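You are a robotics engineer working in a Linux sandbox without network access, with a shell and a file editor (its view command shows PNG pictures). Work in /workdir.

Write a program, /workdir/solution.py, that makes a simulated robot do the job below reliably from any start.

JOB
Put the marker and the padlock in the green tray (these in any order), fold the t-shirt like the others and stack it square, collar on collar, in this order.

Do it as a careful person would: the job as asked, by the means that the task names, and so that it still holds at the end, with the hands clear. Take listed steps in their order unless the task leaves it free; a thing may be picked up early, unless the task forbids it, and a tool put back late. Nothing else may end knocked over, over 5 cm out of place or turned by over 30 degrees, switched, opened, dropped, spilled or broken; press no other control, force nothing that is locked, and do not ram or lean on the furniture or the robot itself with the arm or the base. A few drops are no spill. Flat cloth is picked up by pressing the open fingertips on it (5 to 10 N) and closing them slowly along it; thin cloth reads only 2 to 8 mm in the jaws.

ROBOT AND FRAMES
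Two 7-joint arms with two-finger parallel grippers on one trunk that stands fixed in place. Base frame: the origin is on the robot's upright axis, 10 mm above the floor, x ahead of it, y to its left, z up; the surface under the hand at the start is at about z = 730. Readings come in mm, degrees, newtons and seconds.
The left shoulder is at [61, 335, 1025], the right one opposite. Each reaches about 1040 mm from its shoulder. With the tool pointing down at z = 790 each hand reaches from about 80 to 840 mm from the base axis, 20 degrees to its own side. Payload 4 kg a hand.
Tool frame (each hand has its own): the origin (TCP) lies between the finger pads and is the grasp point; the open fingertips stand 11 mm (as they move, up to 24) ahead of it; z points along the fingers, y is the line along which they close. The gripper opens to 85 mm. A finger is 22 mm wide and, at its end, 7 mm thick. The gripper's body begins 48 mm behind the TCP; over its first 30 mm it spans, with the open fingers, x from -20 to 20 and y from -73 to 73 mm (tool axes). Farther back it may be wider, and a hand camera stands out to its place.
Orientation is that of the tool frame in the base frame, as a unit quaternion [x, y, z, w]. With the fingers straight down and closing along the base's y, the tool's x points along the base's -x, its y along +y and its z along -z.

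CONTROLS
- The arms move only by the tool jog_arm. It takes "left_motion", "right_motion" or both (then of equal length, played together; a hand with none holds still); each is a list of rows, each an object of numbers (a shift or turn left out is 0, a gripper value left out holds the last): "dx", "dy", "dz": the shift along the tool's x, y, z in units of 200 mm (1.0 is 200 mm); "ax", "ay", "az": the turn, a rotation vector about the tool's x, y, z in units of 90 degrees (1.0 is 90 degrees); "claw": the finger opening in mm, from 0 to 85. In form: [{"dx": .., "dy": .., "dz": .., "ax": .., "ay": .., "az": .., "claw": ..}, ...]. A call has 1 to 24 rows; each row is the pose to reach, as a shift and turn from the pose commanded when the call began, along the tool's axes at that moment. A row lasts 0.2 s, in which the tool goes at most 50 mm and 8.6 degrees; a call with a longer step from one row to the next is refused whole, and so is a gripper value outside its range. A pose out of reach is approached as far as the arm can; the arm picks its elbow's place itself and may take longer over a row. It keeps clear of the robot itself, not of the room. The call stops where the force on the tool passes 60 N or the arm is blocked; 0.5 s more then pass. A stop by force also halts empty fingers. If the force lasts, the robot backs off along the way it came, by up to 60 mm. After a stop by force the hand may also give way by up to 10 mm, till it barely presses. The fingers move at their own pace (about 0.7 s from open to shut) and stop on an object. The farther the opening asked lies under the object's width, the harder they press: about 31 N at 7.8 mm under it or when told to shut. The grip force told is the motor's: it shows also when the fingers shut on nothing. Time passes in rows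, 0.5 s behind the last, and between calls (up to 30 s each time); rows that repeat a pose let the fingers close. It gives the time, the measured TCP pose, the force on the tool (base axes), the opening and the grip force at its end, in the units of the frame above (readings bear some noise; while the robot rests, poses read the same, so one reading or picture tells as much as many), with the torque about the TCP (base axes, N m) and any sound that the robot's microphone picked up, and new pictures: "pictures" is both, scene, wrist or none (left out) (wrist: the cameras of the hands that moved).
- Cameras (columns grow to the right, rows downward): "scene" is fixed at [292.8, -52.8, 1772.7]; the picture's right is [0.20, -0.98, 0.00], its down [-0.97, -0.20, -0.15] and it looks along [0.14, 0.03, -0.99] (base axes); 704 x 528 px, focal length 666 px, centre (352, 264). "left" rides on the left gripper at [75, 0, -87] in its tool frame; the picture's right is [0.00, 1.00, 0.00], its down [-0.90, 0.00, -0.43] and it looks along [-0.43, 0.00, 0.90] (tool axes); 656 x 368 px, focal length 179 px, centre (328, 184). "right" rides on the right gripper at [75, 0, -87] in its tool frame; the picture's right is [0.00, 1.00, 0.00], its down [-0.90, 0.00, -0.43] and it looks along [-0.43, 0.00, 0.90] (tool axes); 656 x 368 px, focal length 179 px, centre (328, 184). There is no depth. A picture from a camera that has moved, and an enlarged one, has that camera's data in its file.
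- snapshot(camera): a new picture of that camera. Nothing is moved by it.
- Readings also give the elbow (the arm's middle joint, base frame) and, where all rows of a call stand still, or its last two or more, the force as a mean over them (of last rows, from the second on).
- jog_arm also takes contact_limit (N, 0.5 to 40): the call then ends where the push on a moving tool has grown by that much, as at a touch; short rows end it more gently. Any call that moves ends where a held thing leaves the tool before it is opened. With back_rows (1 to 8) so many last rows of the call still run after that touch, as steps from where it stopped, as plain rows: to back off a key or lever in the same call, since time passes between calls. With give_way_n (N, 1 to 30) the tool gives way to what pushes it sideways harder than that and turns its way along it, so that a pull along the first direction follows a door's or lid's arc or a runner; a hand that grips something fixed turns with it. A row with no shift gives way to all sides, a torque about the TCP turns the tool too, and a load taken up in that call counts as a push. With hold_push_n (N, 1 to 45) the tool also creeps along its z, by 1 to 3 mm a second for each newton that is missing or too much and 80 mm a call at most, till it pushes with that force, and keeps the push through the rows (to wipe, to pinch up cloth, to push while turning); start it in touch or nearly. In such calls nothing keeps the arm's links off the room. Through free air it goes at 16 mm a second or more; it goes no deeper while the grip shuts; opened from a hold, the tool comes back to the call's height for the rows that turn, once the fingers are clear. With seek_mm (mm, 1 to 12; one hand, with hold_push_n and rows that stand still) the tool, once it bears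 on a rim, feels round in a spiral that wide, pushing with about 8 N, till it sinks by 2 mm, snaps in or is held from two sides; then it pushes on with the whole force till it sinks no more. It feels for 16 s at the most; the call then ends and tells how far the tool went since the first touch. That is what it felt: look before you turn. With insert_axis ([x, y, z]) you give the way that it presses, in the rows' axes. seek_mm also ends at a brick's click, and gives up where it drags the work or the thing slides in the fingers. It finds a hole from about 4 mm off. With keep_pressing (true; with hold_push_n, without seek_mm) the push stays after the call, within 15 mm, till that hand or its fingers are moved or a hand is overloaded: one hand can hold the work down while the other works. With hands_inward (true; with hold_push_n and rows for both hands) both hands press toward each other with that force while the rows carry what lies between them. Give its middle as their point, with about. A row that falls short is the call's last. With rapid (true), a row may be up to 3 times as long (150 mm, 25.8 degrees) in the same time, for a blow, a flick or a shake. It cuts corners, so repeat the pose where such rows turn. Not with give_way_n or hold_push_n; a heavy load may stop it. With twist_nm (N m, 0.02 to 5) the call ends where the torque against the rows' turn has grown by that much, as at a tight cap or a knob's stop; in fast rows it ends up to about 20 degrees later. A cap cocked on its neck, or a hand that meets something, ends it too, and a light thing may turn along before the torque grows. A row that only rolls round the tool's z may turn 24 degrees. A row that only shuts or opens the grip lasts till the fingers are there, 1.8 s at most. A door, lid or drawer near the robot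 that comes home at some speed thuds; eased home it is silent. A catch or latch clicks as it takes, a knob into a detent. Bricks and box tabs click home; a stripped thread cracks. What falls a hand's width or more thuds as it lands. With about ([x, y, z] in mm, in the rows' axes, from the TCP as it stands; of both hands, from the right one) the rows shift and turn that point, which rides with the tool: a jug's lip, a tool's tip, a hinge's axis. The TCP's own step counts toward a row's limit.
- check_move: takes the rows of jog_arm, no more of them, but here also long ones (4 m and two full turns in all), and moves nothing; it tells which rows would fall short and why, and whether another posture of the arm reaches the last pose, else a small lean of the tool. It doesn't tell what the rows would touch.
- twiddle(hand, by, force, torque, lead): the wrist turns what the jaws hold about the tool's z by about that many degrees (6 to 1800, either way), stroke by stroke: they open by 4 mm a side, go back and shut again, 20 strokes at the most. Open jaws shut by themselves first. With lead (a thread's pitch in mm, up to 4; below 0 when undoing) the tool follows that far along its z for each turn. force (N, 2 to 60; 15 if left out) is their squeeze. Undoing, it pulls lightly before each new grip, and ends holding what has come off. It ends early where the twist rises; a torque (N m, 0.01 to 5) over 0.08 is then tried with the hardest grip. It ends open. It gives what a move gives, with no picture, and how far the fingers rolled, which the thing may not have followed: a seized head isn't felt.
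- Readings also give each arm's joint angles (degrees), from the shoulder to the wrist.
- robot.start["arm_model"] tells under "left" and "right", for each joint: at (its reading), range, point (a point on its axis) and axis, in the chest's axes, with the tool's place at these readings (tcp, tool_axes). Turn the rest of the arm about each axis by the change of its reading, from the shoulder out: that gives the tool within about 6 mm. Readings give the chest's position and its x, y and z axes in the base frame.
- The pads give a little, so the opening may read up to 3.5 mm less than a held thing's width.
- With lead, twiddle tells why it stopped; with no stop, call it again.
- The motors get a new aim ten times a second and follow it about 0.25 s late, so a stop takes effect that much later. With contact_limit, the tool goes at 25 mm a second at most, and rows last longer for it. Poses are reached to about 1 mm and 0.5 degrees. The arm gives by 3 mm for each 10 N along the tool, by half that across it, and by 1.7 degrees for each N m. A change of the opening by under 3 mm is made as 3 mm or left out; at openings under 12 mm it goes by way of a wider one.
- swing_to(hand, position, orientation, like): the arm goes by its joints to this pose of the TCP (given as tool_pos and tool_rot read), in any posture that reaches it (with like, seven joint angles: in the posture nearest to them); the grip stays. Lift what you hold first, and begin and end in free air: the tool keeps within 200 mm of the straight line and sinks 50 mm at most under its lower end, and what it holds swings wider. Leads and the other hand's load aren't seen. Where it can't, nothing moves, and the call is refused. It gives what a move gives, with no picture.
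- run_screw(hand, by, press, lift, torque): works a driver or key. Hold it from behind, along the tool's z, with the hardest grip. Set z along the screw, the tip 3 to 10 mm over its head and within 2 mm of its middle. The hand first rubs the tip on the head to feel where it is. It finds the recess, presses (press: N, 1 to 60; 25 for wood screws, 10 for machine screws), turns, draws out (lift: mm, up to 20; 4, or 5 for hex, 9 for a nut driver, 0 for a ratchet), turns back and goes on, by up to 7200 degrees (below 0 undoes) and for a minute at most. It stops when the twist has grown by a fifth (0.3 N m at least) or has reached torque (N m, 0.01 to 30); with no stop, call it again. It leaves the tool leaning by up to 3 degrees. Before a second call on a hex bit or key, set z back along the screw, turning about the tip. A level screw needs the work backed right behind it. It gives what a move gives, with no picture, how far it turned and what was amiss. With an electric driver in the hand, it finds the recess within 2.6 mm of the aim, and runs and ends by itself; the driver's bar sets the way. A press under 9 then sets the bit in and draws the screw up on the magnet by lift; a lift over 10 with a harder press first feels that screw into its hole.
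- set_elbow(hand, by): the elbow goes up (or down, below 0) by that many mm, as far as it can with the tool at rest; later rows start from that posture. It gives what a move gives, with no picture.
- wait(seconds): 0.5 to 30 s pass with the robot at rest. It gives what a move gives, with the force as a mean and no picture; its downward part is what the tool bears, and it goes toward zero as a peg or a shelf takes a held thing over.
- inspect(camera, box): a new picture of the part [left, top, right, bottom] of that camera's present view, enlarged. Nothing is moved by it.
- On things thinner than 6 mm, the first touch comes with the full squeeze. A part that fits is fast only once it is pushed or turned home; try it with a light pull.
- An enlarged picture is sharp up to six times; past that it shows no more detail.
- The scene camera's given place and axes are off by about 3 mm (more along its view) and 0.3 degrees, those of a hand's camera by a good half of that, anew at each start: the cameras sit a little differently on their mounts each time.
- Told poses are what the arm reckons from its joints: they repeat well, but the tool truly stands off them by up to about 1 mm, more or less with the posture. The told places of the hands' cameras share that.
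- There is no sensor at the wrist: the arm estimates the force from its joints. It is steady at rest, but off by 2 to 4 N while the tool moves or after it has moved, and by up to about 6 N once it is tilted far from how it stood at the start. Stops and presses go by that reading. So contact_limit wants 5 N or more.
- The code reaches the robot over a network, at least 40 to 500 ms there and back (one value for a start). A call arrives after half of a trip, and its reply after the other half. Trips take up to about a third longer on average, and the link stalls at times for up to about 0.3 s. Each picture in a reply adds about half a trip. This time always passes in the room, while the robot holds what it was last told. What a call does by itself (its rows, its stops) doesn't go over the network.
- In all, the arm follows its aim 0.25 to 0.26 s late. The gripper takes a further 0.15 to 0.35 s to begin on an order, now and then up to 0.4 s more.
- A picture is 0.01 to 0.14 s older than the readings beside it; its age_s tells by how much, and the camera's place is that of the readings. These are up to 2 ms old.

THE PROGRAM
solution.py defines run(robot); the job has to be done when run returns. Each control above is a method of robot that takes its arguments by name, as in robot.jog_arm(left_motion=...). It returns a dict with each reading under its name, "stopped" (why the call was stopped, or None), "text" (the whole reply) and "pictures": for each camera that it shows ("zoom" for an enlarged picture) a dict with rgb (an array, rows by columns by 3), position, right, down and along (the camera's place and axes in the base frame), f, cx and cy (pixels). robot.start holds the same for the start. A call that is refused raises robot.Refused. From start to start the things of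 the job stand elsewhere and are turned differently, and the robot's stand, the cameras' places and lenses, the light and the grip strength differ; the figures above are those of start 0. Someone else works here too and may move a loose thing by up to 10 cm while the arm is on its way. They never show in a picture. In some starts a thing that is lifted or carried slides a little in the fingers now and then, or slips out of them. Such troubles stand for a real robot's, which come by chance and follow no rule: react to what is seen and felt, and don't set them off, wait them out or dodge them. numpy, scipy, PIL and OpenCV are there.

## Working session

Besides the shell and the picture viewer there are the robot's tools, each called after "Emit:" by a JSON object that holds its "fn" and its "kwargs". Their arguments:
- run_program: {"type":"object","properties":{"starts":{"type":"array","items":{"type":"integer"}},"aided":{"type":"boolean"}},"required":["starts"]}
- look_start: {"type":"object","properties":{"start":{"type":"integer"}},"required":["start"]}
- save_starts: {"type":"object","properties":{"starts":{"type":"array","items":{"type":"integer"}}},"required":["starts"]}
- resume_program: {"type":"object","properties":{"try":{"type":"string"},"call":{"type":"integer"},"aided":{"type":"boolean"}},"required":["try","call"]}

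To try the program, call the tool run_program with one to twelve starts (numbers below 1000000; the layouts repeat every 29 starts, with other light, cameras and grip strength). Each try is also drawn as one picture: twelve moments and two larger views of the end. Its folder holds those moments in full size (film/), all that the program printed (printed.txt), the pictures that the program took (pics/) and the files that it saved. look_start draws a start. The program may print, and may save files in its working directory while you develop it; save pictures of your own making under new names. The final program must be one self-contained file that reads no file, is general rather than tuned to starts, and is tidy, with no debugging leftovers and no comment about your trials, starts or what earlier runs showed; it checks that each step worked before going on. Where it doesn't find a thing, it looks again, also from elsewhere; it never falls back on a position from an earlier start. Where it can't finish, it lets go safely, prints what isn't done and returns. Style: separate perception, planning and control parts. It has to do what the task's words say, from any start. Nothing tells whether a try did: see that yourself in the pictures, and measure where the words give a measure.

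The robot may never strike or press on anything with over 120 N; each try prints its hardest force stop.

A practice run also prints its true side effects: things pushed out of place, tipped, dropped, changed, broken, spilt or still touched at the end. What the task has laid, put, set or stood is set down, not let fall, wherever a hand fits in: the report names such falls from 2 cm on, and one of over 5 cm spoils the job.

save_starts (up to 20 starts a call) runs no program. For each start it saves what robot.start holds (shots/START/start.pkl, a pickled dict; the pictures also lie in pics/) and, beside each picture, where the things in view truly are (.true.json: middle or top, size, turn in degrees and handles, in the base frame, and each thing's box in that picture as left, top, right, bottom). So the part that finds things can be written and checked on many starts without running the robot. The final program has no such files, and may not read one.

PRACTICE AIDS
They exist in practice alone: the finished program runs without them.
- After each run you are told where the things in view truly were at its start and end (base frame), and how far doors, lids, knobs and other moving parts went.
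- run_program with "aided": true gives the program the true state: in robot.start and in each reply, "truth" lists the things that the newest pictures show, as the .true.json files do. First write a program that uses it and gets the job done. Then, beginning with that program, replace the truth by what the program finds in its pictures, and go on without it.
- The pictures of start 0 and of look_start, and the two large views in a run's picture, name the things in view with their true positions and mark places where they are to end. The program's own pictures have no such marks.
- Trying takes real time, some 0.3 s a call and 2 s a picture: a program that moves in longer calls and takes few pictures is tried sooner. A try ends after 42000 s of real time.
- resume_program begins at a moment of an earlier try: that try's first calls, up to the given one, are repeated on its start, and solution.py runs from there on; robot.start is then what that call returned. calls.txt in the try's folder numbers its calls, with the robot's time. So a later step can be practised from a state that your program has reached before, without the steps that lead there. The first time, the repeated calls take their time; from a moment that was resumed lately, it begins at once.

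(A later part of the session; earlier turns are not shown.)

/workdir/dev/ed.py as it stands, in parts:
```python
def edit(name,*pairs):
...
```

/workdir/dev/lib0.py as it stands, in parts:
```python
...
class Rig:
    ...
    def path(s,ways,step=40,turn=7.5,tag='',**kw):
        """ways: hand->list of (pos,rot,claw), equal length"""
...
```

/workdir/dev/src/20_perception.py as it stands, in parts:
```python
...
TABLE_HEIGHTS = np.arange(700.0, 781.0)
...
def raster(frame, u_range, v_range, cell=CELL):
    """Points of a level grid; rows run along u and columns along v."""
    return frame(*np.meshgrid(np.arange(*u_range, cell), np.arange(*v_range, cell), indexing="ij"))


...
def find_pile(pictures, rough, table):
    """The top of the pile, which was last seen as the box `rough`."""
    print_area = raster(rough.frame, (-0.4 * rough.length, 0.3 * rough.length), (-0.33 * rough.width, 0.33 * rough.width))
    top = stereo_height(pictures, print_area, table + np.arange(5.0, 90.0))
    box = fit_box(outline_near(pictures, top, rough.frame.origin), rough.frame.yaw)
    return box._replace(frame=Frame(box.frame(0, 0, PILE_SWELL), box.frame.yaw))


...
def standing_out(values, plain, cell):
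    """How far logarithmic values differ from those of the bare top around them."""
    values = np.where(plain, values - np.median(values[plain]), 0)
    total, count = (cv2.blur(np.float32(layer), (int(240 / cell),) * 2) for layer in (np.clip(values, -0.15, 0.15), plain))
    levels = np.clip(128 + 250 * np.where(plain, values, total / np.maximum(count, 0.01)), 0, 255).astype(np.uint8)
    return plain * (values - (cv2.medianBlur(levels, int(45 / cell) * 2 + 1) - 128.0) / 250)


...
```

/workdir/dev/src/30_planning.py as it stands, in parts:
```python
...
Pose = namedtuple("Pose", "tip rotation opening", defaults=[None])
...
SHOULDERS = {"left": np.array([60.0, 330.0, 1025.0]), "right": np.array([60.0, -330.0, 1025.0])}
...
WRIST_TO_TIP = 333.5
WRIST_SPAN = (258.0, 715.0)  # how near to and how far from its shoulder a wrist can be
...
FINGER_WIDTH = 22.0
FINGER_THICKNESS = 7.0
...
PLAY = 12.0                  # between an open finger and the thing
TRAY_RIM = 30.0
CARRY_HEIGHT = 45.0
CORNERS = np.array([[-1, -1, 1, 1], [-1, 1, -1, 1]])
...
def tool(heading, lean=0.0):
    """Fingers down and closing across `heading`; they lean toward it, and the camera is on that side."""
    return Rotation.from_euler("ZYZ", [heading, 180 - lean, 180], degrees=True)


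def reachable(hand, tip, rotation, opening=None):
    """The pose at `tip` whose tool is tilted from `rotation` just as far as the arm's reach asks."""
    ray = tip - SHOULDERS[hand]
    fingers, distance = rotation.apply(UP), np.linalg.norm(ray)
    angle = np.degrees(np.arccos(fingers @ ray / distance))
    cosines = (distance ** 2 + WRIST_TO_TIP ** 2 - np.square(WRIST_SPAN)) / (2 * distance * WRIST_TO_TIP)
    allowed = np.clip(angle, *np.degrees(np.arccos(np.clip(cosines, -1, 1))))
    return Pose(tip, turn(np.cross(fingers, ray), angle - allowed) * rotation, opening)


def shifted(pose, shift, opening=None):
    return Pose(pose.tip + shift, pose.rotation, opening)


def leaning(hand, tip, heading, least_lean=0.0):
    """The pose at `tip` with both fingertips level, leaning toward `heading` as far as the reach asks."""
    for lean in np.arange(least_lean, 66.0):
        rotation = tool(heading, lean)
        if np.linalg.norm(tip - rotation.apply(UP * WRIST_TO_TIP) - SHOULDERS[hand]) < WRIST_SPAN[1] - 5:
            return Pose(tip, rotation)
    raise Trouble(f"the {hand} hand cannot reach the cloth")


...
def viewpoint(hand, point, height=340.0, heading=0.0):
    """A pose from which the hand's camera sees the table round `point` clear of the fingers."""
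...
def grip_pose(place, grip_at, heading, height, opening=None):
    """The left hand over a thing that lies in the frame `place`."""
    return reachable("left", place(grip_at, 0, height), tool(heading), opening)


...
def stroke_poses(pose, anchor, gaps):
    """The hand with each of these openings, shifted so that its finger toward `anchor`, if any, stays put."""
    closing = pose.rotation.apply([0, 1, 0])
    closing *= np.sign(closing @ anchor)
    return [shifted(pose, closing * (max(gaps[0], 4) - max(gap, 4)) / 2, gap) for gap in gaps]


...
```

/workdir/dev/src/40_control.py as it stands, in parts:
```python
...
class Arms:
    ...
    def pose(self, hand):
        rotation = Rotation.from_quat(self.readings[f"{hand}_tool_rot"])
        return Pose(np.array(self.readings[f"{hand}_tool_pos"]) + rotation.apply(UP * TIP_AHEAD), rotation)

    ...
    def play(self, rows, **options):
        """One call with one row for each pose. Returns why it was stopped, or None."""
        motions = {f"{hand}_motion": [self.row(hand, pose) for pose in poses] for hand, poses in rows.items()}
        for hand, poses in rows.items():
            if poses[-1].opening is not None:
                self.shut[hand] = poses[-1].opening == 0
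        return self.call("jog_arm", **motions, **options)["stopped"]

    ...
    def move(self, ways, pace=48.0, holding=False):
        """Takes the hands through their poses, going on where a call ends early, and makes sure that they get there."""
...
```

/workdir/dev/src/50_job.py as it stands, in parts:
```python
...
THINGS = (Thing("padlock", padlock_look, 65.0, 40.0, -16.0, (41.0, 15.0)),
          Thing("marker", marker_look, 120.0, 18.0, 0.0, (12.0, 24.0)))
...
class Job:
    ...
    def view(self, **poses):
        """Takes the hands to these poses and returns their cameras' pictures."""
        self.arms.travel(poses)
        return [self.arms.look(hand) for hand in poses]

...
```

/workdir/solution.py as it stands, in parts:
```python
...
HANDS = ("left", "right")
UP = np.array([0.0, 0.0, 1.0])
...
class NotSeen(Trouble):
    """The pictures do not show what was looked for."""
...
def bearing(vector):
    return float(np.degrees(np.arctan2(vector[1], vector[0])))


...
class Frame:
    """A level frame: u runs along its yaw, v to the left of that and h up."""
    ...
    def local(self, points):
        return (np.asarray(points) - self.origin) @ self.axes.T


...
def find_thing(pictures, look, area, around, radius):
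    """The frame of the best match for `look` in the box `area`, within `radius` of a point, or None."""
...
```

```bash
cd /workdir && sed -n 420,800p solution.py
```

```text
    raise Trouble(f"the {hand} hand cannot reach the cloth")


def above(pose, height, opening=None):
    """The pose raised so that the lowest corner of the fingertips is `height` over its tip."""
    return shifted(pose, UP * (height + abs(pose.rotation.as_matrix()[2, 0]) * FINGER_WIDTH / 2), opening)


def viewpoint(hand, point, height=340.0, heading=0.0):
    """A pose from which the hand's camera sees the table round `point` clear of the fingers."""
    for lean in range(0, 50, 2):
        tip = Frame(point, heading)(-30 - height * np.tan(np.radians(lean)), 0, height)
        pose = reachable(hand, tip, tool(heading, lean), WIDE_OPEN)
        if np.linalg.norm(tip - tool(heading, lean).apply(UP * WRIST_TO_TIP) - SHOULDERS[hand]) < WRIST_SPAN[1] + 40:
            break
    return pose


def survey_poses(x, aside):
    """Viewpoints of both hands, each over its own half of the table, `x` ahead of the robot."""
    return {hand: viewpoint(hand, np.array([x, y + aside, TABLE_HEIGHTS.mean()])) for hand, y in zip(HANDS, (120, -400))}


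def both_hands(left, right):
    """Reachable poses for both hands, the left one tilted so that its wrist passes the right arm."""
    right = reachable("right", *right)
    right_arm = Frame(SHOULDERS["right"], bearing(right.tip - right.rotation.apply(UP * WRIST_TO_TIP) - SHOULDERS["right"]))
    gap = right_arm.local(left.tip - left.rotation.apply(UP * WRIST_TO_TIP))[1]
    tilt = np.degrees(max(ARM_GAP - gap, 0) / WRIST_TO_TIP)
    return reachable("left", left.tip, turn(right_arm.ahead, -tilt) * left.rotation, left.opening), right


def as_ways(pairs):
    return dict(zip(HANDS, map(list, zip(*(both_hands(*pair) for pair in pairs)))))


def grip_pose(place, grip_at, heading, height, opening=None):
    """The left hand over a thing that lies in the frame `place`."""
    return reachable("left", place(grip_at, 0, height), tool(heading), opening)


def touched_height(pose, opening):
    """The height of what the open fingertips of an upright hand rest on; they draw back as they open."""
    return pose.tip[2] + np.interp(opening, [0, 42, 64, WIDE_OPEN], [0, 2, 6, 13])


def in_tray(tray, thing, place):
    return contains(tray, place(np.array([-0.5, 0.5]) * thing.length, 0)).all()


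def berth(tray, thing, other):
    """The thing's place in the tray: in the corner that is farthest from the other thing."""
    points = [tray.frame(u * thing.berth[0], v * thing.berth[1]) for u in (1, -1) for v in (1, -1)]
    return Frame(max(points, key=lambda point: np.linalg.norm(point - other.origin)), tray.frame.yaw)


def tray_shift_needed(tray, thing, place):
    """The shift that takes the tray's wall from under the open fingers as they come down beside a thing."""
    half = np.array([tray.length, tray.width]) / 2
    grip = tray.frame.local(place(thing.grip_at, 0))[:2]
    axis = np.argmax(np.abs(grip) - half)
    side = np.sign(grip[axis])
    fingers = place(thing.grip_at + CORNERS[0] * FINGER_WIDTH / 2, CORNERS[1] * (thing.width / 2 + PLAY + FINGER_THICKNESS))
    overlap = half[axis] - np.min(side * tray.frame.local(fingers)[:, axis])
    if overlap < -2 or abs(grip[axis]) < half[axis]:
        return np.zeros(3)
    return -side * tray.frame.axes[axis] * (overlap + 8)


def nudge_poses(tray, shift):
    """Where the left fingertips start and end that push the tray from inside, just under its rim."""
    way = unit(shift)
    wall = np.abs(tray.frame.axes[:2] @ way) @ [tray.length / 2, tray.width / 2] - FINGER_WIDTH / 2 - 2
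    touch = tray.frame(0, 0, TRAY_RIM - 7) + way * wall
    return [reachable("left", tip, tool(tray.frame.yaw + 90), 8) for tip in (touch - way * 20, touch + shift)]


def stroke_poses(pose, anchor, gaps):
    """The hand with each of these openings, shifted so that its finger toward `anchor`, if any, stays put."""
    closing = pose.rotation.apply([0, 1, 0])
    closing *= np.sign(closing @ anchor)
    return [shifted(pose, closing * (max(gaps[0], 4) - max(gap, 4)) / 2, gap) for gap in gaps]


def side_fold_grips(shirt, inward):
    """The left hem corner and the left cuff."""
    frame = shirt.frame
    corner, cuff = frame(32, shirt.width / 2 - 25 - inward), frame(*(shirt.cuff - [8, 37 + inward]))
    return {"left": leaning("left", corner, frame.yaw), "right": leaning("right", cuff, frame.yaw + 32)}


def side_fold_ways(shirt, held, width):
    """The rising and the falling half of the arcs that carry the held side over a crease at half the folded `width`."""
    frame, pairs = shirt.frame, []
    for share in np.arange(1, 19) / 18:
        arc = np.array([np.cos(np.pi * share), np.sin(np.pi * share)])
        arc /= np.linalg.norm(arc, 1.5)
        pair = []
        for hand, heading in zip(HANDS, (0, 32 - 45 * share)):
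            u, v, _ = frame.local(held[hand].tip)
            crease = width / 2 + SIDE_CREEP[hand]
            tip = frame(u, crease + (v - crease) * arc[0], 0.95 * (v - crease) * arc[1])
            pair.append(above(leaning(hand, tip, frame.yaw + heading), 3 + 12 * share))
        pairs.append(pair)
    return as_ways(pairs[:9]), as_ways(pairs[9:])


def crease_grips(shirt, crease):
    """Both ends of the first crease, which runs along v = crease(u)."""
    frame = shirt.frame
    hem, shoulder = (frame(u, crease(u) - 10) for u in (30, shirt.length - 62))
    heading = (frame.yaw + bearing(shoulder - SHOULDERS["right"])) / 2
    return {"left": leaning("left", hem, frame.yaw), "right": leaning("right", shoulder, heading)}


def strip_site(shirt, tray, width):
    """Where the strip is to lie, beside the tray and between the arms: a frame in its left hem corner."""
    frame = Frame(shirt.frame(-5, width / 2), min(shirt.frame.yaw, -4))
    corners = tray.frame(CORNERS[0] * tray.length / 2, CORNERS[1] * tray.width / 2)
    between_arms = SHOULDERS["right"][1] + 85 + width - frame.origin[1]
    return Frame(frame(0, min(frame.local(corners)[:, 1].min() - 25, between_arms)), frame.yaw)


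def hoist_ways(shirt, held, site, width):
    """Lifts the crease and draws the shirt to the left till only its right side lies on the table."""
    start, span = held["left"].tip, held["right"].tip - held["left"].tip
    top = site(shirt.frame.local(start)[0], TRAIL, width + 5)
    swing, pairs = site.yaw - bearing(span), []
    for share in np.arange(1, 15) / 14:
        tip = start + (top - start) * [share ** 1.5, share ** 1.5, 1 - (1 - share) ** 1.5]
        twist = turn(UP, swing * share ** 1.5)
        pairs.append((Pose(tip, twist * held["left"].rotation), Pose(tip + twist.apply(span), twist * held["right"].rotation)))
    return as_ways(pairs)


def turn_over_ways(site, fold, held, grips, width):
    """Lays the hanging shirt back over its right side, with the new crease `fold` to the left of `site`."""
    pairs = []
    for share in np.linspace(0, 1, 13):
        height, pair = np.interp(share, [0, 0.85, 1], [width, 35, 14]), []
        for hand, tilt in zip(HANDS, (0, 35)):
            tip = site(site.local(held[hand].tip)[0], fold - (width + TURN_CREEP[hand]) * share)
            pair.append(above(Pose(tip, turn(site.ahead, tilt * share) * grips[hand]), height))
        pairs.append(pair)
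    return as_ways(pairs)


def waist_grips(strip, waist, outward):
    """Two places across the strip, `waist` from its middle, where a tucked side lies under the front."""
    frame, half = strip.frame, strip.width / 2 + outward
    return {"left": leaning("left", frame(waist, half - WAIST_INSET["left"]), frame.yaw - 90, least_lean=22),
            "right": leaning("right", frame(waist, WAIST_INSET["right"] - half), frame.yaw - 90)}


def laying_track(pile, drop, draw):
    """(u, h) over the pile for hands from which cloth hangs by `drop`: it lands `draw` too far and is drawn taut."""
    share = np.linspace(0, 1, 21)
    to_go = (drop + draw) * (1 - (share + ease(share)) / 2)
    return np.c_[pile.length / 2 + 2 - drop + to_go, np.interp(to_go, [0, 45, drop + draw], [12, 32, drop + 14])]


def left_reach(pile, drop, draw, slide=0.0):
    """How far from its shoulder the left hand starts to lay cloth on the pile, once that is slid to the left."""
    u, h = laying_track(pile, drop, draw)[0]
    return np.linalg.norm(pile.frame(u, pile.width / 2 - WAIST_INSET["right"] + slide, h) - SHOULDERS["left"]) + CLAMP


def slide_needed(pile, strip):
    """How far the pile has to come toward the strip for the left hand to reach well over its far end."""
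    gap = pile.frame.local(strip.frame(np.array([-strip.length / 2, 0]), -strip.width / 2))[:, 1].min() - pile.width / 2
    slides = [0.0, *np.arange(25.0, gap - 40, 5.0)]
    return min(slides, key=lambda slide: max(left_reach(pile, strip.length / 2 - 20, DRAW, slide), EASY_REACH))


def push_poses(pile, table, side, distance):
    """The way of two fingertips that push the pile by the foot of its left (1) or right (-1) side."""
    edge, poses = pile.width / 2 + FINGER_WIDTH / 2 + 2, []
    for out in np.linspace(edge + 30, edge - distance, 6):
        tip = pile.frame(8, side * out, table - pile.frame.origin[2])
        pose = reachable("right", tip, tool(pile.frame.yaw - 90))
        poses.append(above(pose, 32 * abs(pose.rotation.as_matrix()[2, 1]), 64))
    return poses


def stacking_ways(held, strip, pile, drop):
    """The ways that lift the strip by its waist, carry it over the pile and lay it down."""
    clamps = {hand: strip.frame.local(pose.tip - pose.rotation.apply(UP * CLAMP)) for hand, pose in held.items()}
    waist, _, level = np.mean(list(clamps.values()), 0)
    start = strip.frame(waist, 0, level)

    def pair(middle, aligned, right_tilt, cupped):
        yaw_change = (pile.frame.yaw + SKEW - strip.frame.yaw) * aligned
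        frame, poses = Frame(middle, strip.frame.yaw + yaw_change), []
        for hand, tilt, cup in zip(HANDS, (0, right_tilt), (CUP, -CUP)):
            rotation = turn(frame.left, -tilt) * turn(UP, yaw_change + cup * cupped) * held[hand].rotation
            clamp = frame(0, clamps[hand][1])
            rotation = reachable(hand, clamp + unit(clamp - SHOULDERS[hand]) * CLAMP, rotation).rotation
            poses.append(above(Pose(clamp + rotation.apply(UP * CLAMP), rotation), 0))
        return poses

    draw = min(np.arange(DRAW, 0, -5), key=lambda draw: max(left_reach(pile, drop, draw), FULL_REACH))
    along, heights = laying_track(pile, drop, draw).T
    track = pile.frame(along, np.interp(along, [along[-1], 0], [0, DRIFT]), heights + CLAMP)
    top = np.array([*start[:2], track[0][2] + 15])
    lift = [pair(start + (top - start) * ease(share), 0, 0, min(2 * share, 1)) for share in np.arange(1, 17) / 16]
    carry = [pair(top + (track[0] - top) * ease(share), ease(share), 20 * share, 1) for share in np.arange(1, 19) / 18]
    lay = [pair(point, 1, 20 + 15 * share, min(2.5 * (1 - share), 1))
           for share, point in zip(np.linspace(0, 1, len(track)), track)]
    return as_ways(lift), as_ways(carry), as_ways(lay[1:])


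def release_ways(held, sweep, clearances=(0, 0)):
    """The fingers open, rise by their clearance, brush the bit that they held over along `sweep`, and leave."""
    steps = [(0, 0, 0), (0.05, 0.3, 0), (0.2, 0.9, 0), (0.45, 1, 0), (0.75, 1, 2), (1, 1, 10), (1, 0, 50), (1, 0, 90)]
    return as_ways([[shifted(held[hand], sweep * swept + UP * (clearance * cleared + rise), 26)
                     for hand, clearance in zip(HANDS, clearances)] for swept, cleared, rise in steps])


# ---------------------------------------------------------------------------------------
# Control
# ---------------------------------------------------------------------------------------

class Arms:
    """The robot's two arms, moved by poses in the base frame."""

    MOST_ROWS = 24
    ROW_TURN = 8.0
    NEAR_ENOUGH = 15.0
    LOST_HOLD = "left the tool"

    def __init__(self, robot):
        self.robot = robot
        self.readings = dict(robot.start)
        self.shut = dict.fromkeys(HANDS, False)
        self.trail = []

    def call(self, control, **arguments):
        try:
            reply = getattr(self.robot, control)(**arguments)
        except self.robot.Refused as refusal:
            raise Trouble(f"{control} was refused ({refusal})") from refusal
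        self.readings.update(reply)
        return reply

    def pose(self, hand):
        rotation = Rotation.from_quat(self.readings[f"{hand}_tool_rot"])
        return Pose(np.array(self.readings[f"{hand}_tool_pos"]) + rotation.apply(UP * TIP_AHEAD), rotation)

    def poses(self):
        return {hand: self.pose(hand) for hand in HANDS}

    def opening(self, hand):
        return self.readings[f"{hand}_gripper_width"]

    def holds_something(self, hand):
        return self.shut[hand] and self.opening(hand) > 1

    def force(self, hand):
        return np.linalg.norm(self.readings[f"{hand}_contact_force"])

    def distance_to(self, hand, pose):
        """How far the hand is from a pose; a degree counts as 2 mm."""
        now = self.pose(hand)
        return max(np.linalg.norm(pose.tip - now.tip), 2 * np.degrees((now.rotation.inv() * pose.rotation).magnitude()))

    def look(self, hand):
        return dict(self.call("snapshot", camera=hand)["pictures"][hand], opening=self.opening(hand))

    def row(self, hand, pose):
        now = self.pose(hand)
        shift = pose.tip - now.tip + now.rotation.apply(UP * TIP_AHEAD) - pose.rotation.apply(UP * TIP_AHEAD)
        twist = (now.rotation.inv() * pose.rotation).as_rotvec(degrees=True)
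        numbers = [*now.rotation.inv().apply(shift) / 200, *twist / 90]
        row = dict(zip(("dx", "dy", "dz", "ax", "ay", "az"), map(float, numbers)))
        return row if pose.opening is None else dict(row, claw=float(pose.opening))

    def play(self, rows, **options):
        """One call with one row for each pose. Returns why it was stopped, or None."""
        motions = {f"{hand}_motion": [self.row(hand, pose) for pose in poses] for hand, poses in rows.items()}
        for hand, poses in rows.items():
            if poses[-1].opening is not None:
                self.shut[hand] = poses[-1].opening == 0
        return self.call("jog_arm", **motions, **options)["stopped"]

    def rows_along(self, ways, pace):
        """Cuts ways with equal numbers of poses into rows of at most `pace` mm, in step with each other."""
        rows = {hand: [] for hand in ways}
        last = {hand: self.pose(hand) for hand in ways}
        for goals in zip(*ways.values()):
            legs = [(goal.tip - last[hand].tip, (last[hand].rotation.inv() * goal.rotation).as_rotvec())
                    for hand, goal in zip(ways, goals)]
            count = 1 + int(max(max(np.linalg.norm(shift) / pace, np.degrees(np.linalg.norm(twist)) / self.ROW_TURN)
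                                for shift, twist in legs))
            for hand, goal, (shift, twist) in zip(ways, goals, legs):
                rows[hand] += [Pose(last[hand].tip + shift * share,
                                    last[hand].rotation * Rotation.from_rotvec(twist * share), goal.opening)
                               for share in np.arange(1, count + 1) / count]
                last[hand] = goal
        return rows

    def move(self, ways, pace=48.0, holding=False):
        """Takes the hands through their poses, going on where a call ends early, and makes sure that they get there."""
        setbacks = 0
        while all(ways.values()):
            rows = self.rows_along(ways, pace)
            part = {hand: poses[:self.MOST_ROWS] for hand, poses in rows.items()}
            stopped = self.play(part)
            distances = np.max([[self.distance_to(hand, pose) for pose in poses] for hand, poses in part.items()], 0)
            arrived = distances[-1] < self.NEAR_ENOUGH
            done = len(distances) if arrived else min(np.argmin(distances) + 1, len(distances) - 1)
            self.trail += [self.poses() | {hand: poses[index] for hand, poses in part.items()} for index in range(done)]
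            if stopped and self.LOST_HOLD not in stopped:
                raise Trouble(f"a move was stopped ({stopped})")
            if holding and (stopped or not all(map(self.holds_something, ways))):
                raise Slipped("what was held slipped out of the fingers")
            setbacks += not arrived
            if setbacks > 3 or (not arrived and max(map(self.force, ways)) > 10):
                raise FellShort(f"a hand fell {distances[-1]:.0f} mm short of its aim")
            ways = {hand: poses[done:] for hand, poses in rows.items()}

    def retrace(self):
        """Takes both hands back along the way that they came since the last pinch."""
        self.move({hand: [poses[hand] for poses in reversed(self.trail)] for hand in HANDS})

    def travel(self, poses):
        """Takes empty hands to poses in free air; by the joints if rows fail or leave a wrist wound up."""
        with suppress(FellShort):
            self.move({hand: [pose] for hand, pose in poses.items()})
        for hand, pose in poses.items():
            if self.distance_to(hand, pose) > self.NEAR_ENOUGH:
                self.swing(hand, pose)
            elif abs(self.readings[f"{hand}_joint angles"][4]) > 90:
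                with suppress(Trouble):
                    self.swing(hand, pose)

    def swing(self, hand, pose):
        """Goes to the pose by the joints, into a posture with the elbow up and the wrist in mid range."""
        outward = bearing(pose.tip - SHOULDERS[hand]) * (-1 if hand == "left" else 1)
        self.call("swing_to", hand=hand, like=[outward, 30, 0, 85, 0, 60, 0],
                  position=(pose.tip - pose.rotation.apply(UP * TIP_AHEAD)).tolist(),
                  orientation=pose.rotation.as_quat().tolist())

    def rise(self, hand, height):
        if height:
            self.move({hand: [shifted(self.pose(hand), UP * height)]})

    def let_go(self, hand):
        self.set_opening(hand, min(self.opening(hand) + 13, WIDE_OPEN), rise=2)
        self.rise(hand, 70)

    def touch_down(self, hand, depth):
        """Lowers the hand slowly by `depth` at most. Returns whether it met something."""
        rows = [shifted(self.pose(hand), -UP * step) for step in np.linspace(0, depth, int(depth / 2) + 1)[1:]]
        return bool(self.play({hand: rows}, contact_limit=7))

    def set_opening(self, hand, opening, rise=0.0):
        self.play({hand: [shifted(self.pose(hand), UP * rise)] * (rise > 0) + [shifted(self.pose(hand), UP * rise, opening)] * 3})

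    def stroke(self, hands, anchor, gaps, push):
        """Takes the fingers through these openings while their tips press on cloth; the one toward `anchor` stays put."""
        for settling in (7, 4, 4, 4, 4):
            rows = {hand: stroke_poses(self.pose(hand), anchor, np.pad(gaps, (settling, 3), "edge")) for hand in hands}
            stopped = self.play(rows, hold_push_n=push)
            if not stopped:
                break
            if self.LOST_HOLD not in stopped:
                raise Trouble(f"a pinch was stopped ({stopped})")
            gaps = gaps[np.argmin(np.abs(gaps - np.mean([self.opening(hand) for hand in hands]))):]
        self.play({hand: [shifted(self.pose(hand), UP * 14)] for hand in hands})

    def pinch(self, grips, anchor, opening, push):
        """Gathers cloth between the fingertips and lifts it a little."""
        self.move({hand: [above(pose, height, opening) for height in (80, 7)] for hand, pose in grips.items()})
        self.trail = []
        self.stroke(grips, anchor, np.linspace(opening, 0, min(int(opening / 6), 14)), push)
        self.trail = [self.poses()]

    def unpinch(self, hands, anchor, opening, push):
        """Spreads the gathered cloth out again."""
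        self.stroke(hands, anchor, np.linspace(0, opening, 9), push)
```

```bash
cd /workdir && sed -n 800,1110p solution.py; cat dev/ed.py; cat dev/final.py
```

```text
# ---------------------------------------------------------------------------------------
# The job
# ---------------------------------------------------------------------------------------

# `grip_at` is the place along the thing where it is `width` wide; `berth` is how far from the tray's middle it goes.
Thing = namedtuple("Thing", "name look length width grip_at berth")
THINGS = (Thing("padlock", padlock_look, 65.0, 40.0, -16.0, (41.0, 15.0)),
          Thing("marker", marker_look, 120.0, 18.0, 0.0, (12.0, 24.0)))
TRIES = 4
THICKEST_CLOTH = 20.0


class Job:
    def __init__(self, arms):
        self.arms = arms
        self.table, self.felt_heights = TABLE_HEIGHTS.mean(), []
        self.shirt = self.pile = self.pile_home = self.tray = self.area = self.fold_width = None
        self.tray_shift, self.pile_shift = np.zeros(3), 0.0

    # Looking

    def view(self, **poses):
        """Takes the hands to these poses and returns their cameras' pictures."""
        self.arms.travel(poses)
        return [self.arms.look(hand) for hand in poses]

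    def view_length(self, frame, v):
        """Pictures of a garment whose hem is in the origin of `frame`, taken over the line `v`."""
        left, right = both_hands(viewpoint("left", frame(170, v)), viewpoint("right", frame(540, v - 60)))
        return self.view(left=left, right=right)

    def view_pile(self, aside=0.0):
        frame = self.pile.frame
        return [self.view(right=viewpoint("right", frame(aside, v), 310, frame.yaw))[0] for v in (110, -50)]

    @staticmethod
    def perceive(look_and_find):
        """Calls `look_and_find(aside)`; if it finds nothing, again with the viewpoints that far aside."""
        for aside in (0.0, 50.0):
            with suppress(NotSeen):
                return look_and_find(aside)
        return look_and_find(-50.0)

    def scan_table(self, aside):
        pictures = []
        for x in (400, 660, 920):
            pictures += self.view(**survey_poses(x + aside, aside))
        self.table = find_table_height(pictures)
        self.shirt = find_shirt(pictures, self.table)
        self.tray = find_tray(pictures, self.table)
        self.area = table_round(self.tray, self.shirt)
        self.pile = fit_box(find_garments(pictures, self.table + 30)[1], self.shirt.frame.yaw)

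    def measure_pile(self):
        self.pile = self.perceive(lambda aside: find_pile(self.view_pile(aside), self.pile, self.table))

    def survey(self):
        """Finds the table's height, the shirt, the pile and the tray."""
        for hand in reversed(HANDS):
            self.arms.swing(hand, survey_poses(400, 0)[hand])
        self.perceive(self.scan_table)
        self.measure_pile()
        self.fold_width = self.pile.width - SPREADING
        self.pile_home = self.pile.frame.origin

    # The marker and the padlock

    def find_things(self):
        """Looks over the tray and the table round it, from further places if need be."""
        places = {}
        for offset, height in (((-90, 30), 340), ((-130, 150), 220), ((-130, -80), 220), ((0, 0), 160), ((130, 50), 260)):
            pictures = self.view(left=viewpoint("left", self.tray.frame.origin + [*offset, 0], height))
            if height > 300:
                with suppress(NotSeen):
                    self.tray = find_tray(pictures, self.table)
            for thing in THINGS:
                places[thing] = places.get(thing) or find_thing(pictures, thing.look, self.area, self.tray.frame.origin, 380)
            if all(places.values()):
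                return places
        raise NotSeen("the " + " and the ".join(thing.name for thing in THINGS if not places[thing]) + " cannot be seen")

    def close_in(self, thing, place):
        """Hovers over the thing, following it if it is moved. Returns its place and the hand's heading."""
        for _ in range(TRIES):
            heading = nearest_angle(place.yaw, bearing(place.origin - SHOULDERS["left"]) / 2, 180)
            pictures = self.view(left=grip_pose(place, thing.grip_at, heading, 85, WIDE_OPEN))
            expected, place = place, find_thing(pictures, thing.look, self.area, place.origin, 130)
            if not place:
                raise NotSeen(f"the {thing.name} is no longer where it was")
            if np.linalg.norm(place.origin - expected.origin) < 12:
                break
        return place, nearest_angle(place.yaw, heading, 180)

    def nudge_tray(self, shift):
        start, end = nudge_poses(self.tray, shift)
        self.arms.move({"left": [shifted(start, UP * 50, start.opening)] * 3 + [start]})
        self.arms.move({"left": [end, shifted(end, -8 * unit(shift))]}, pace=6)
        self.arms.rise("left", 70)
        self.tray_shift = self.tray_shift + shift

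    def pick_up(self, thing, place, heading):
        arms = self.arms
        arms.move({"left": [grip_pose(place, thing.grip_at, heading, height, thing.width + 2 * PLAY)
                            for height in (55, TRAY_RIM)]})
        touched = arms.touch_down("left", TRAY_RIM + 18)
        height = touched_height(arms.pose("left"), arms.opening("left"))
        if not touched or height > self.table + 9:
            raise Trouble(f"the fingers did not come down beside the {thing.name}")
        arms.set_opening("left", 0, rise=3 + thing.width / 10)
        if abs(arms.opening("left") + 1 - thing.width) > 5:
            raise Trouble(f"the jaws read {arms.opening('left')} mm, which is not the {thing.name}")
        self.felt_heights.append(height)
        self.table = min(self.felt_heights)
        arms.move({"left": [grip_pose(place, thing.grip_at, heading, CARRY_HEIGHT)]}, pace=25, holding=True)

    def set_down(self, thing, place, yaw_in_hand):
        """Carries the held thing low over the table and lowers it till it rests along the frame `place`."""
        arms = self.arms
        heading = nearest_angle(place.yaw, bearing(arms.pose("left").rotation.apply([1, 0, 0])) / 2 - 20, 180)
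        place = Frame(place.origin, heading + yaw_in_hand)
        arms.move({"left": [grip_pose(place, thing.grip_at, heading, height)
                            for height in (CARRY_HEIGHT, CARRY_HEIGHT, TRAY_RIM + 6)]}, holding=True)
        if not arms.touch_down("left", TRAY_RIM + 14) or arms.pose("left").tip[2] > self.table + TRAY_RIM - 6:
            raise Trouble(f"the {thing.name} did not come to rest inside the tray")
        arms.let_go("left")

    def move_to_tray(self, thing, place, other):
        """One attempt. If it fails with the thing in the hand, the thing is put back."""
        arms = self.arms
        place, heading = self.close_in(thing, place)
        shift = tray_shift_needed(self.tray, thing, place)
        if shift.any() and np.linalg.norm(self.tray_shift + shift) < 45:
            self.nudge_tray(shift)
            return
        try:
            self.pick_up(thing, place, heading)
            self.set_down(thing, berth(self.tray, thing, other), place.yaw - heading)
        except Trouble:
            arms.rise("left", max(self.table + CARRY_HEIGHT - arms.pose("left").tip[2], 0))
            if arms.holds_something("left"):
                arms.move({"left": [grip_pose(place, thing.grip_at, heading, height) for height in (CARRY_HEIGHT, TRAY_RIM)]})
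                arms.touch_down("left", TRAY_RIM + 14)
                arms.let_go("left")
            raise

    def put_things_in_tray(self):
        """Takes the things in turn, so that one which lies in the other's way is cleared first."""
        places = self.find_things()
        for thing, other in [THINGS, THINGS[::-1]] * (TRIES + 2):
            if not in_tray(self.tray, thing, places[thing]):
                try:
                    self.move_to_tray(thing, places[thing], places[other])
                except Trouble as trouble:
                    print(f"Trying again: {trouble}.")
                places = self.find_things()
        self.check_tray(places)

    def check_tray(self, places):
        for thing, place in places.items():
            if not in_tray(self.tray, thing, place):
                raise Trouble(f"the {thing.name} is not in the tray")

    # The t-shirt

    def take_cloth(self, plan, anchor, opening, push, least):
        """Pinches the cloth at `plan(attempt)`; a hand that reads under `least` mm spreads it out and tries again."""
        arms, hands = self.arms, HANDS
        for attempt in range(TRIES):
            arms.pinch({hand: plan(attempt)[hand] for hand in hands}, anchor, opening, push)
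            hands = [hand for hand in hands if not least <= arms.opening(hand) <= THICKEST_CLOTH]
            if not hands:
                return
            arms.unpinch(hands, anchor, opening, push)
        raise Trouble("the cloth could not be pinched up")

    def lay_down(self, ways, sweep, clearances=(0, 0)):
        """Lays the cloth down and lets go. If one hand loses it this late, the other finishes the move."""
        self.arms.move(ways)
        self.arms.move(release_ways(self.arms.poses(), sweep, clearances))

    def persist(self, step):
        """Does a step with the cloth. If that fails, the cloth is laid back, and after a slip the step starts anew."""
        for tries_left in reversed(range(TRIES)):
            try:
                return step()
            except Trouble as trouble:
                if any(map(self.arms.holds_something, HANDS)):
                    self.arms.retrace()
                    self.arms.move(release_ways(self.arms.poses(), np.zeros(3)))
                if not tries_left or not isinstance(trouble, Slipped):
                    raise
                print(f"Trying again: {trouble}.")

    def fold_left_side(self):
        arms = self.arms
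        shirt = self.perceive(lambda aside: find_shirt(self.view_length(self.shirt.frame, 120 + aside), self.table))
        if abs(shirt.width - self.shirt.width) > 30 or np.linalg.norm(shirt.cuff - self.shirt.cuff) > 60:
            raise Trouble("the t-shirt no longer lies spread out")
        self.shirt = shirt
        self.take_cloth(lambda attempt: side_fold_grips(shirt, 5 * attempt),
                        anchor=-shirt.frame.left, opening=40, push=7, least=1.5)
        rise, fall = side_fold_ways(shirt, arms.poses(), self.fold_width)
        arms.move(rise, holding=True)
        self.lay_down(fall, -50 * shirt.frame.left)

    def turn_over(self):
        """Turns the shirt over onto its right side. Returns the site of the strip."""
        arms, shirt, width = self.arms, self.shirt, self.fold_width
        crease = self.perceive(lambda aside: find_crease(self.view_length(shirt.frame, 120 + aside), shirt))
        if max(abs(crease(u) - width / 2) for u in (0, shirt.length)) > 50:
            raise Trouble("the t-shirt's left side is not folded in")
        site = strip_site(shirt, self.tray, width)
        self.take_cloth(lambda attempt: crease_grips(shirt, crease - 5 * attempt),
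                        anchor=-shirt.frame.left, opening=40, push=7, least=1.8)
        held = arms.poses()
        grips = {hand: turn(UP, site.yaw - shirt.frame.yaw) * held[hand].rotation for hand in HANDS}
        arms.move(hoist_ways(shirt, held, site, width), holding=True)
        fold = (find_flap(arms.look("left"), site, width) + crease)(125) + shirt.width / 2 - width
        self.lay_down(turn_over_ways(site, fold, arms.poses(), grips, width), -40 * site.left)
        return site

    def slide_pile(self, distance):
        """Slides the pile to its left (or right, below 0) with the fingertips of the right hand."""
        start, *way, end = push_poses(self.pile, self.table, -np.sign(distance), abs(distance))
        self.arms.move({"right": [shifted(start, UP * 130, start.opening), start]})
        self.arms.move({"right": [*way, end]}, pace=15)
        self.pile = self.pile._replace(frame=Frame(self.pile.frame(0, distance), self.pile.frame.yaw))
        self.pile_shift += distance
        back = 20 * unit(start.tip - end.tip)
        self.arms.move({"right": [shifted(end, back), shifted(end, back + UP * 130)]})

    def stack(self, site):
        arms, shirt = self.arms, self.shirt
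        middle = site(shirt.length / 2, -self.fold_width / 2, 5)
        strip = self.perceive(lambda aside: find_folded(self.view_length(site, aside - 80), Frame(middle, site.yaw)))
        if abs(strip.width - self.fold_width) > 50 or abs(strip.length - shirt.length) > 60:
            raise Trouble("the t-shirt does not lie in a strip as wide as the pile")
        slide = slide_needed(self.pile, strip)
        if slide:
            self.slide_pile(slide)
        self.measure_pile()
        front = strip.length / 2 + 14
        self.take_cloth(lambda attempt: waist_grips(strip, strip.length / 2 - front, 7 * attempt),
                        anchor=np.zeros(3), opening=WAIST_OPENING, push=10, least=3)
        lift, carry, lay = stacking_ways(arms.poses(), strip, self.pile, front - WAIST_OPENING / 2)
        for ways in (lift, carry):
            arms.move(ways, holding=True)
        self.lay_down(lay, -(WAIST_OPENING / 2 + 8) * self.pile.frame.ahead, clearances=(17, 0))

    def check_stack(self):
        """Makes sure that the stack is hardly larger than the pile was. Returns its middle."""
        top = Frame(self.pile.frame(0, 0, PILE_SWELL), self.pile.frame.yaw)
        stack = self.perceive(lambda aside: find_folded(self.view_pile(aside), top))
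        overhang = max(stack.length - self.pile.length - 2 * PILE_SWELL, stack.width - self.pile.width)
        if overhang > 25:
            raise Trouble(f"the t-shirt overhangs the pile by {overhang:.0f} mm")
        return stack.frame.origin

    def fold_and_stack(self):
        self.persist(self.fold_left_side)
        site = self.persist(self.turn_over)
        self.persist(lambda: self.stack(site))
        self.stand_back("left")
        if cloth_lies_at([self.arms.look("left")], site(self.shirt.length / 2, -self.fold_width / 2)):
            raise Trouble("the t-shirt still lies beside the pile")
        self.check_stack()

    # Finishing

    def stand_back(self, hand):
        """Lets go of what the hand may still hold, and takes it up and to its own side."""
        if self.arms.holds_something(hand):
            self.arms.rise(hand, min(self.table + 80 - self.arms.pose(hand).tip[2], 0))
            self.arms.touch_down(hand, 46)
            self.arms.let_go(hand)
        self.arms.rise(hand, max(self.table + 100 - self.arms.pose(hand).tip[2], 0))
        self.arms.travel({hand: survey_poses(400, 0)[hand]})

    def tidy_up(self):
        self.stand_back("left")
        self.stand_back("right")
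        if self.pile_shift:
            self.slide_pile(-self.pile_shift)
            try:
                distance = np.linalg.norm((self.check_stack() - self.pile_home)[:2])
            finally:
                self.stand_back("right")
            if distance > 45:
                raise Trouble(f"the pile lies {distance:.0f} mm from its place")


def run(robot):
    job = Job(Arms(robot))
    steps = [("finding the things", job.survey),
             ("putting the marker and the padlock in the tray", job.put_things_in_tray),
             ("folding and stacking the t-shirt", job.fold_and_stack)]
    for index, (_, step) in enumerate(steps):
        try:
            step()
        except Trouble as trouble:
            print(f"Not done: {', '.join(name for name, _ in steps[index:])} ({trouble}).")
            break
    try:
        job.tidy_up()
    except Trouble as trouble:
        print(f"Not done: leaving the pile square in its place, with the hands clear ({trouble}).")
def edit(name,*pairs):
    p='/workdir/dev/src/'+name;s=open(p).read()
    for x in pairs:
        if len(x)==2:
            assert s.count(x[0])==1,(s.count(x[0]),x[0]);s=s.replace(*x)
        else:
            a=s.index(x[0]);b=s.index(x[1],a) if x[1] else len(s);s=s[:a]+x[2]+s[b:]
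    open(p,'w').write(s)
import glob,ast,re,builtins
src=''.join(open(f).read() for f in sorted(glob.glob('dev/src/*.py')) if '05_' not in f)
src=''.join(l for l in src.splitlines(True) if '#DBG' not in l).replace('say(','print(')
open('solution.py','w').write(src)
t=ast.parse(src)
stored={n.id for n in ast.walk(t) if isinstance(n,ast.Name) and not isinstance(n.ctx,ast.Load)}|{n.name for n in ast.walk(t) if isinstance(n,(ast.FunctionDef,ast.ClassDef,ast.ExceptHandler))}|{n.arg for n in ast.walk(t) if isinstance(n,ast.arg)}|{n.asname or n.name for n in ast.walk(t) if isinstance(n,ast.alias)}
used={n.id for n in ast.walk(t) if isinstance(n,ast.Name) and isinstance(n.ctx,ast.Load)}
attrs={n.attr for n in ast.walk(t) if isinstance(n,ast.Attribute)}
print('undefined',used-stored-set(dir(builtins)));print('unused',stored-used-attrs)
print(len(src.splitlines()),'lines; long:',[(i+1,len(l)) for i,l in enumerate(src.splitlines()) if len(l)>120])
```

```bash
cd /workdir && cat > /tmp/e1.py <<'EOF'
import sys; sys.path.insert(0,'/workdir/dev')
from ed import edit
edit('20_perception.py',
("""    print_area = raster(rough.frame, (-0.4 * rough.length, 0.3 * rough.length), (-0.33 * rough.width, 0.33 * rough.width))
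""","""    print_area = raster(rough.frame, rough.length * np.array([-0.4, 0.3]), rough.width * np.array([-0.33, 0.33]))
"""),
("""    total, count = (cv2.blur(np.float32(layer), (int(240 / cell),) * 2) for layer in (np.clip(values, -0.15, 0.15), plain))
""","""    total, count = (cv2.blur(np.float32(layer), (int(240 / cell),) * 2)
                    for layer in (np.clip(values, -0.15, 0.15), plain))
"""))
edit('30_planning.py',
("""    return {hand: viewpoint(hand, np.array([x, y + aside, TABLE_HEIGHTS.mean()])) for hand, y in zip(HANDS, (120, -400))}
""","""    return {hand: viewpoint(hand, np.array([x, y + aside, TABLE_HEIGHTS.mean()]))
            for hand, y in zip(HANDS, (120, -400))}
"""),
("""    right_arm = Frame(SHOULDERS["right"], bearing(right.tip - right.rotation.apply(UP * WRIST_TO_TIP) - SHOULDERS["right"]))
    gap = right_arm.local(left.tip - left.rotation.apply(UP * WRIST_TO_TIP))[1]
""","""    right_arm = Frame(SHOULDERS["right"], bearing(wrist(right.tip, right.rotation) - SHOULDERS["right"]))
    gap = right_arm.local(wrist(left.tip, left.rotation))[1]
"""),
("""def reachable(hand""","""def wrist(tip, rotation):
    return tip - rotation.apply(UP * WRIST_TO_TIP)


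def reachable(hand"""),
("""np.linalg.norm(tip - rotation.apply(UP * WRIST_TO_TIP) - SHOULDERS[hand]) < WRIST_SPAN[1] - 5""","""np.linalg.norm(wrist(tip, rotation) - SHOULDERS[hand]) < WRIST_SPAN[1] - 5"""),
("""np.linalg.norm(tip - tool(heading, lean).apply(UP * WRIST_TO_TIP) - SHOULDERS[hand]) < WRIST_SPAN[1] + 40""","""np.linalg.norm(wrist(tip, tool(heading, lean)) - SHOULDERS[hand]) < WRIST_SPAN[1] + 40"""),
("""    fingers = place(thing.grip_at + CORNERS[0] * FINGER_WIDTH / 2, CORNERS[1] * (thing.width / 2 + PLAY + FINGER_THICKNESS))
""","""    fingers = place(thing.grip_at + CORNERS[0] * FINGER_WIDTH / 2,
                    CORNERS[1] * (thing.width / 2 + PLAY + FINGER_THICKNESS))
"""))
edit('40_control.py',
("""            rows = {hand: stroke_poses(self.pose(hand), anchor, np.pad(gaps, (settling, 3), "edge")) for hand in hands}
""","""            rows = {hand: stroke_poses(self.pose(hand), anchor, np.pad(gaps, (settling, 3), "edge")) for hand in hands}
"""),
("""        self.play({hand: [shifted(self.pose(hand), UP * rise)] * (rise > 0) + [shifted(self.pose(hand), UP * rise, opening)] * 3})
""","""        raised = shifted(self.pose(hand), UP * rise)
        self.play({hand: [raised] * (rise > 0) + [raised._replace(opening=opening)] * 3})
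"""),
('''"""Takes the fingers through these openings while their tips press on cloth; the one toward `anchor` stays put."""''',
 '''"""Takes the fingers through these openings while they press on cloth; the one toward `anchor` stays put."""'''))
edit('50_job.py',
("""            arms.move({"left": [grip_pose(place, thing.grip_at, heading, height) for height in (CARRY_HEIGHT, TRAY_RIM)]})
""","""            arms.move({"left": [grip_pose(place, thing.grip_at, heading, height)
                                    for height in (CARRY_HEIGHT, TRAY_RIM)]})
"""))
EOF
python /tmp/e1.py; python dev/final.py; awk 'length>120{print FILENAME": "FNR": "$0}' solution.py
```

```text
undefined set()
unused {None, '__call__', '__init__', 'run', '_'}
1116 lines; long: [(558, 127), (880, 122), (886, 125), (889, 121)]
solution.py: 558:         pairs.append((Pose(tip, twist * held["left"].rotation), Pose(tip + twist.apply(span), twist * held["right"].rotation)))
solution.py: 880:         for offset, height in (((-90, 30), 340), ((-130, 150), 220), ((-130, -80), 220), ((0, 0), 160), ((130, 50), 260)):
solution.py: 886:                 places[thing] = places.get(thing) or find_thing(pictures, thing.look, self.area, self.tray.frame.origin, 380)
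solution.py: 889:         raise NotSeen("the " + " and the ".join(thing.name for thing in THINGS if not places[thing]) + " cannot be seen")
```

```bash
cd /workdir && cat > /tmp/e2.py <<'EOF'
import sys; sys.path.insert(0,'/workdir/dev')
from ed import edit
edit('30_planning.py',
("""        pairs.append((Pose(tip, twist * held["left"].rotation), Pose(tip + twist.apply(span), twist * held["right"].rotation)))
""","""        pairs.append((Pose(tip, twist * held["left"].rotation),
                      Pose(tip + twist.apply(span), twist * held["right"].rotation)))
"""))
edit('50_job.py',
("""        for offset, height in (((-90, 30), 340), ((-130, 150), 220), ((-130, -80), 220), ((0, 0), 160), ((130, 50), 260)):
            pictures = self.view(left=viewpoint("left", self.tray.frame.origin + [*offset, 0], height))
""","""        for x, y, height in ((-90, 30, 340), (-130, 150, 220), (-130, -80, 220), (0, 0, 160), (130, 50, 260)):
            pictures = self.view(left=viewpoint("left", self.tray.frame.origin + [x, y, 0], height))
"""),
("""                places[thing] = places.get(thing) or find_thing(pictures, thing.look, self.area, self.tray.frame.origin, 380)
""","""                if not places.get(thing):
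                    places[thing] = find_thing(pictures, thing.look, self.area, self.tray.frame.origin, 380)
"""),
("""        raise NotSeen("the " + " and the ".join(thing.name for thing in THINGS if not places[thing]) + " cannot be seen")
""","""        missing = " and the ".join(thing.name for thing in THINGS if not places[thing])
        raise NotSeen(f"the {missing} cannot be seen")
"""))
EOF
python /tmp/e2.py; python dev/final.py; grep -n "CARRY_HEIGHT, TRAY_RIM)" -B2 -A2 solution.py; cp -r dev/src dev/src038; cat dev/common.py; cat dev/fin.py; ls; ls runs 2>/dev/null | tail -3
```

```text
undefined set()
unused {None, 'run', '__init__', '_', '__call__'}
1119 lines; long: []
952-            if arms.holds_something("left"):
953-                arms.move({"left": [grip_pose(place, thing.grip_at, heading, height)
954:                                    for height in (CARRY_HEIGHT, TRAY_RIM)]})
955-                arms.touch_down("left", TRAY_RIM + 14)
956-                arms.let_go("left")
import pickle,json,numpy as np,cv2
def load(i):
    d=pickle.load(open(f'/workdir/shots/{i}/start.pkl','rb'))
    T={}
    for c in ['scene','left','right']:
        for t in json.load(open(f'/workdir/shots/{i}/pics/000_{c}.true.json'))['things']:
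            T[t['name']]=t
    return d,T
def loadpic(path):
    j=json.load(open(path[:-4]+'.json'))
    j={k:(np.array(v,float) if isinstance(v,list) else v) for k,v in j.items()}
    j['rgb']=cv2.imread(path)[:,:,::-1].copy()
    return j
def shirt_frame(T):
    s=T['blue t-shirt'];oc=np.array(s['own_corners'])
    o=(oc[0]+oc[1])[:2]/2
    u=np.array(s['neck'][:2])-o;u/=np.linalg.norm(u)
    return o,u,np.array([-u[1],u[0]])
def project(p,P):
    d=P-np.array(p['position'])
    z=d@np.array(p['along'])
    z=np.where(z<1,1e-3,z)
    return p['cx']+p['f']*(d@np.array(p['right']))/z, p['cy']+p['f']*(d@np.array(p['down']))/z
def ortho(p,z,o,u,v,ur=(-120,850),vr=(-800,800),s=1.0,grid=True):
    U,V=np.meshgrid(np.arange(ur[1],ur[0],-s),np.arange(vr[1],vr[0],-s),indexing='ij')
    P=np.stack([o[0]+U*u[0]+V*v[0],o[1]+U*u[1]+V*v[1],U*0+z],-1)
    a,b=project(p,P)
    im=cv2.remap(p['rgb'],(a-.5).astype('f4'),(b-.5).astype('f4'),cv2.INTER_CUBIC)
    if grid:
        for x in range(-1000,1300,100):
            r=int((ur[1]-x)/s);cv2.line(im,(0,r),(12,r),(255,255,0),1);cv2.putText(im,str(x),(14,r+4),0,.4,(255,0,0),1)
            for y in range(-1300,1300,100):
                c=int((vr[1]-y)/s);cv2.drawMarker(im,(c,r),(255,0,0),0,7,1)
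        for y in range(-1300,1300,100):
            c=int((vr[1]-y)/s);cv2.putText(im,str(y),(c-12,12),0,.4,(255,0,0),1)
    return im
import sys,glob,re,os;sys.path.insert(0,'dev')
if os.path.exists("out/o.png"):os.remove("out/o.png")
from common import *
ims=[]
for run in sorted(sum([glob.glob(f'runs/{a}*') for a in sys.argv[1:]],[])):
    try:P,o,y=pickle.load(open(run+'/'+os.environ.get('N','final')+'.pkl','rb'))
    except: continue
    y=np.radians(y);u=np.array([np.cos(y),np.sin(y)]);v=np.array([-u[1],u[0]])
    im=ortho(P[0],o[2]+8,o,u,v,(-215,215),(-180,180),1,False)
    cv2.rectangle(im,(180-138,215-177),(180+138,215+177),(255,0,0),1);cv2.putText(im,run[5:],(4,14),0,.5,(255,0,0),1)
    if len(P)>1:
        H,U=np.meshgrid(np.arange(70,-50,-1.2),np.arange(216,-216,-1.2)[:360],indexing='ij')
        X=np.stack([o[0]+U*u[0]+125*v[0],o[1]+U*u[1]+125*v[1],o[2]+H],-1);a,b=project(P[1],X)
        im=np.vstack([im,cv2.remap(P[1]['rgb'],(a-.5).astype('f4'),(b-.5).astype('f4'),cv2.INTER_CUBIC)])
    ims.append(np.pad(im,((0,530-len(im)),(0,0),(0,0))))
n=4 if len(ims)!=9 and len(ims)!=10 else 5
while len(ims)%n and len(ims)>n:ims.append(ims[0]*0)
cv2.imwrite('out/o.png',np.vstack([np.hstack(ims[i:i+n]) for i in range(0,len(ims),n)])[...,::-1])
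dev
log.txt
out
pics
runs
shots
solution.py
start0
037_start46
037_start82
037_start99
```

Emit:
{"fn": "run_program", "kwargs": {"starts": [205,220], "aided": false}}

```text
start 205: the program ran to its end; ended at 224 s after 93 calls; force stops 0; side effects: none; picture: runs/038_start205/film.png
truly, at the start (base frame, mm): marker middle [364.0, -14.0, 745.0], turned 15.0 degrees; finds top [543.0, 91.0, 740.0], turned -84.0 degrees; padlock middle [404.0, 234.0, 744.0], turned 116.0 degrees; blue t-shirt middle [717.0, -284.0, 738.0], its own corners (two of the hem, then the upper outer ends) [[377.0, -568.0, 738.0], [326.0, -73.0, 738.0], [861.0, 95.0, 737.0], [935.0, -625.0, 737.0]], the middle of its top edge [1028.0, -252.0, 737.0], 100% lying open; green tray middle [543.0, 91.0, 751.0], turned -84.0 degrees
truly, at the end (base frame, mm): marker middle [516.0, 78.0, 749.0], turned -84.0 degrees; finds top [544.0, 91.0, 740.0], turned -84.0 degrees; padlock middle [556.0, 137.0, 748.0], turned 6.0 degrees; blue t-shirt middle [568.0, -739.0, 789.0], its own corners (two of the hem, then the upper outer ends) [[705.0, -690.0, 785.0], [723.0, -758.0, 781.0], [644.0, -701.0, 803.0], [653.0, -715.0, 794.0]], the middle of its top edge [742.0, -713.0, 777.0], 27% lying open; green tray middle [544.0, 91.0, 751.0], turned -84.0 degrees

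start 220: the program ran to its end; ended at 243 s after 101 calls; force stops 0; side effects: none; picture: runs/038_start220/film.png
truly, at the start (base frame, mm): marker middle [328.0, 239.0, 749.0], turned 13.0 degrees; finds top [493.0, 263.0, 744.0], turned -91.0 degrees; padlock middle [359.0, 375.0, 748.0], turned -24.0 degrees; blue t-shirt middle [625.0, -128.0, 742.0], its own corners (two of the hem, then the upper outer ends) [[255.0, -374.0, 742.0], [260.0, 124.0, 742.0], [810.0, 232.0, 741.0], [803.0, -492.0, 741.0]], the middle of its top edge [938.0, -131.0, 742.0], 100% lying open; green tray middle [493.0, 263.0, 755.0], turned -91.0 degrees
truly, at the end (base frame, mm): marker middle [521.0, 249.0, 753.0], turned -94.0 degrees; finds top [493.0, 263.0, 744.0], turned -91.0 degrees; padlock middle [476.0, 306.0, 752.0], turned 0.0 degrees; blue t-shirt middle [401.0, -570.0, 794.0], its own corners (two of the hem, then the upper outer ends) [[532.0, -527.0, 790.0], [569.0, -626.0, 784.0], [475.0, -537.0, 806.0], [485.0, -572.0, 787.0]], the middle of its top edge [574.0, -570.0, 781.0], 26% lying open; folded blue t-shirt middle [416.0, -573.0, 769.0], turned -88.0 degrees; folded blue t-shirt middle [430.0, -571.0, 749.0], turned -89.0 degrees; green tray middle [493.0, 263.0, 755.0], turned -91.0 degrees
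Trying again: the jaws read 0.0 mm, which is not the padlock.
```

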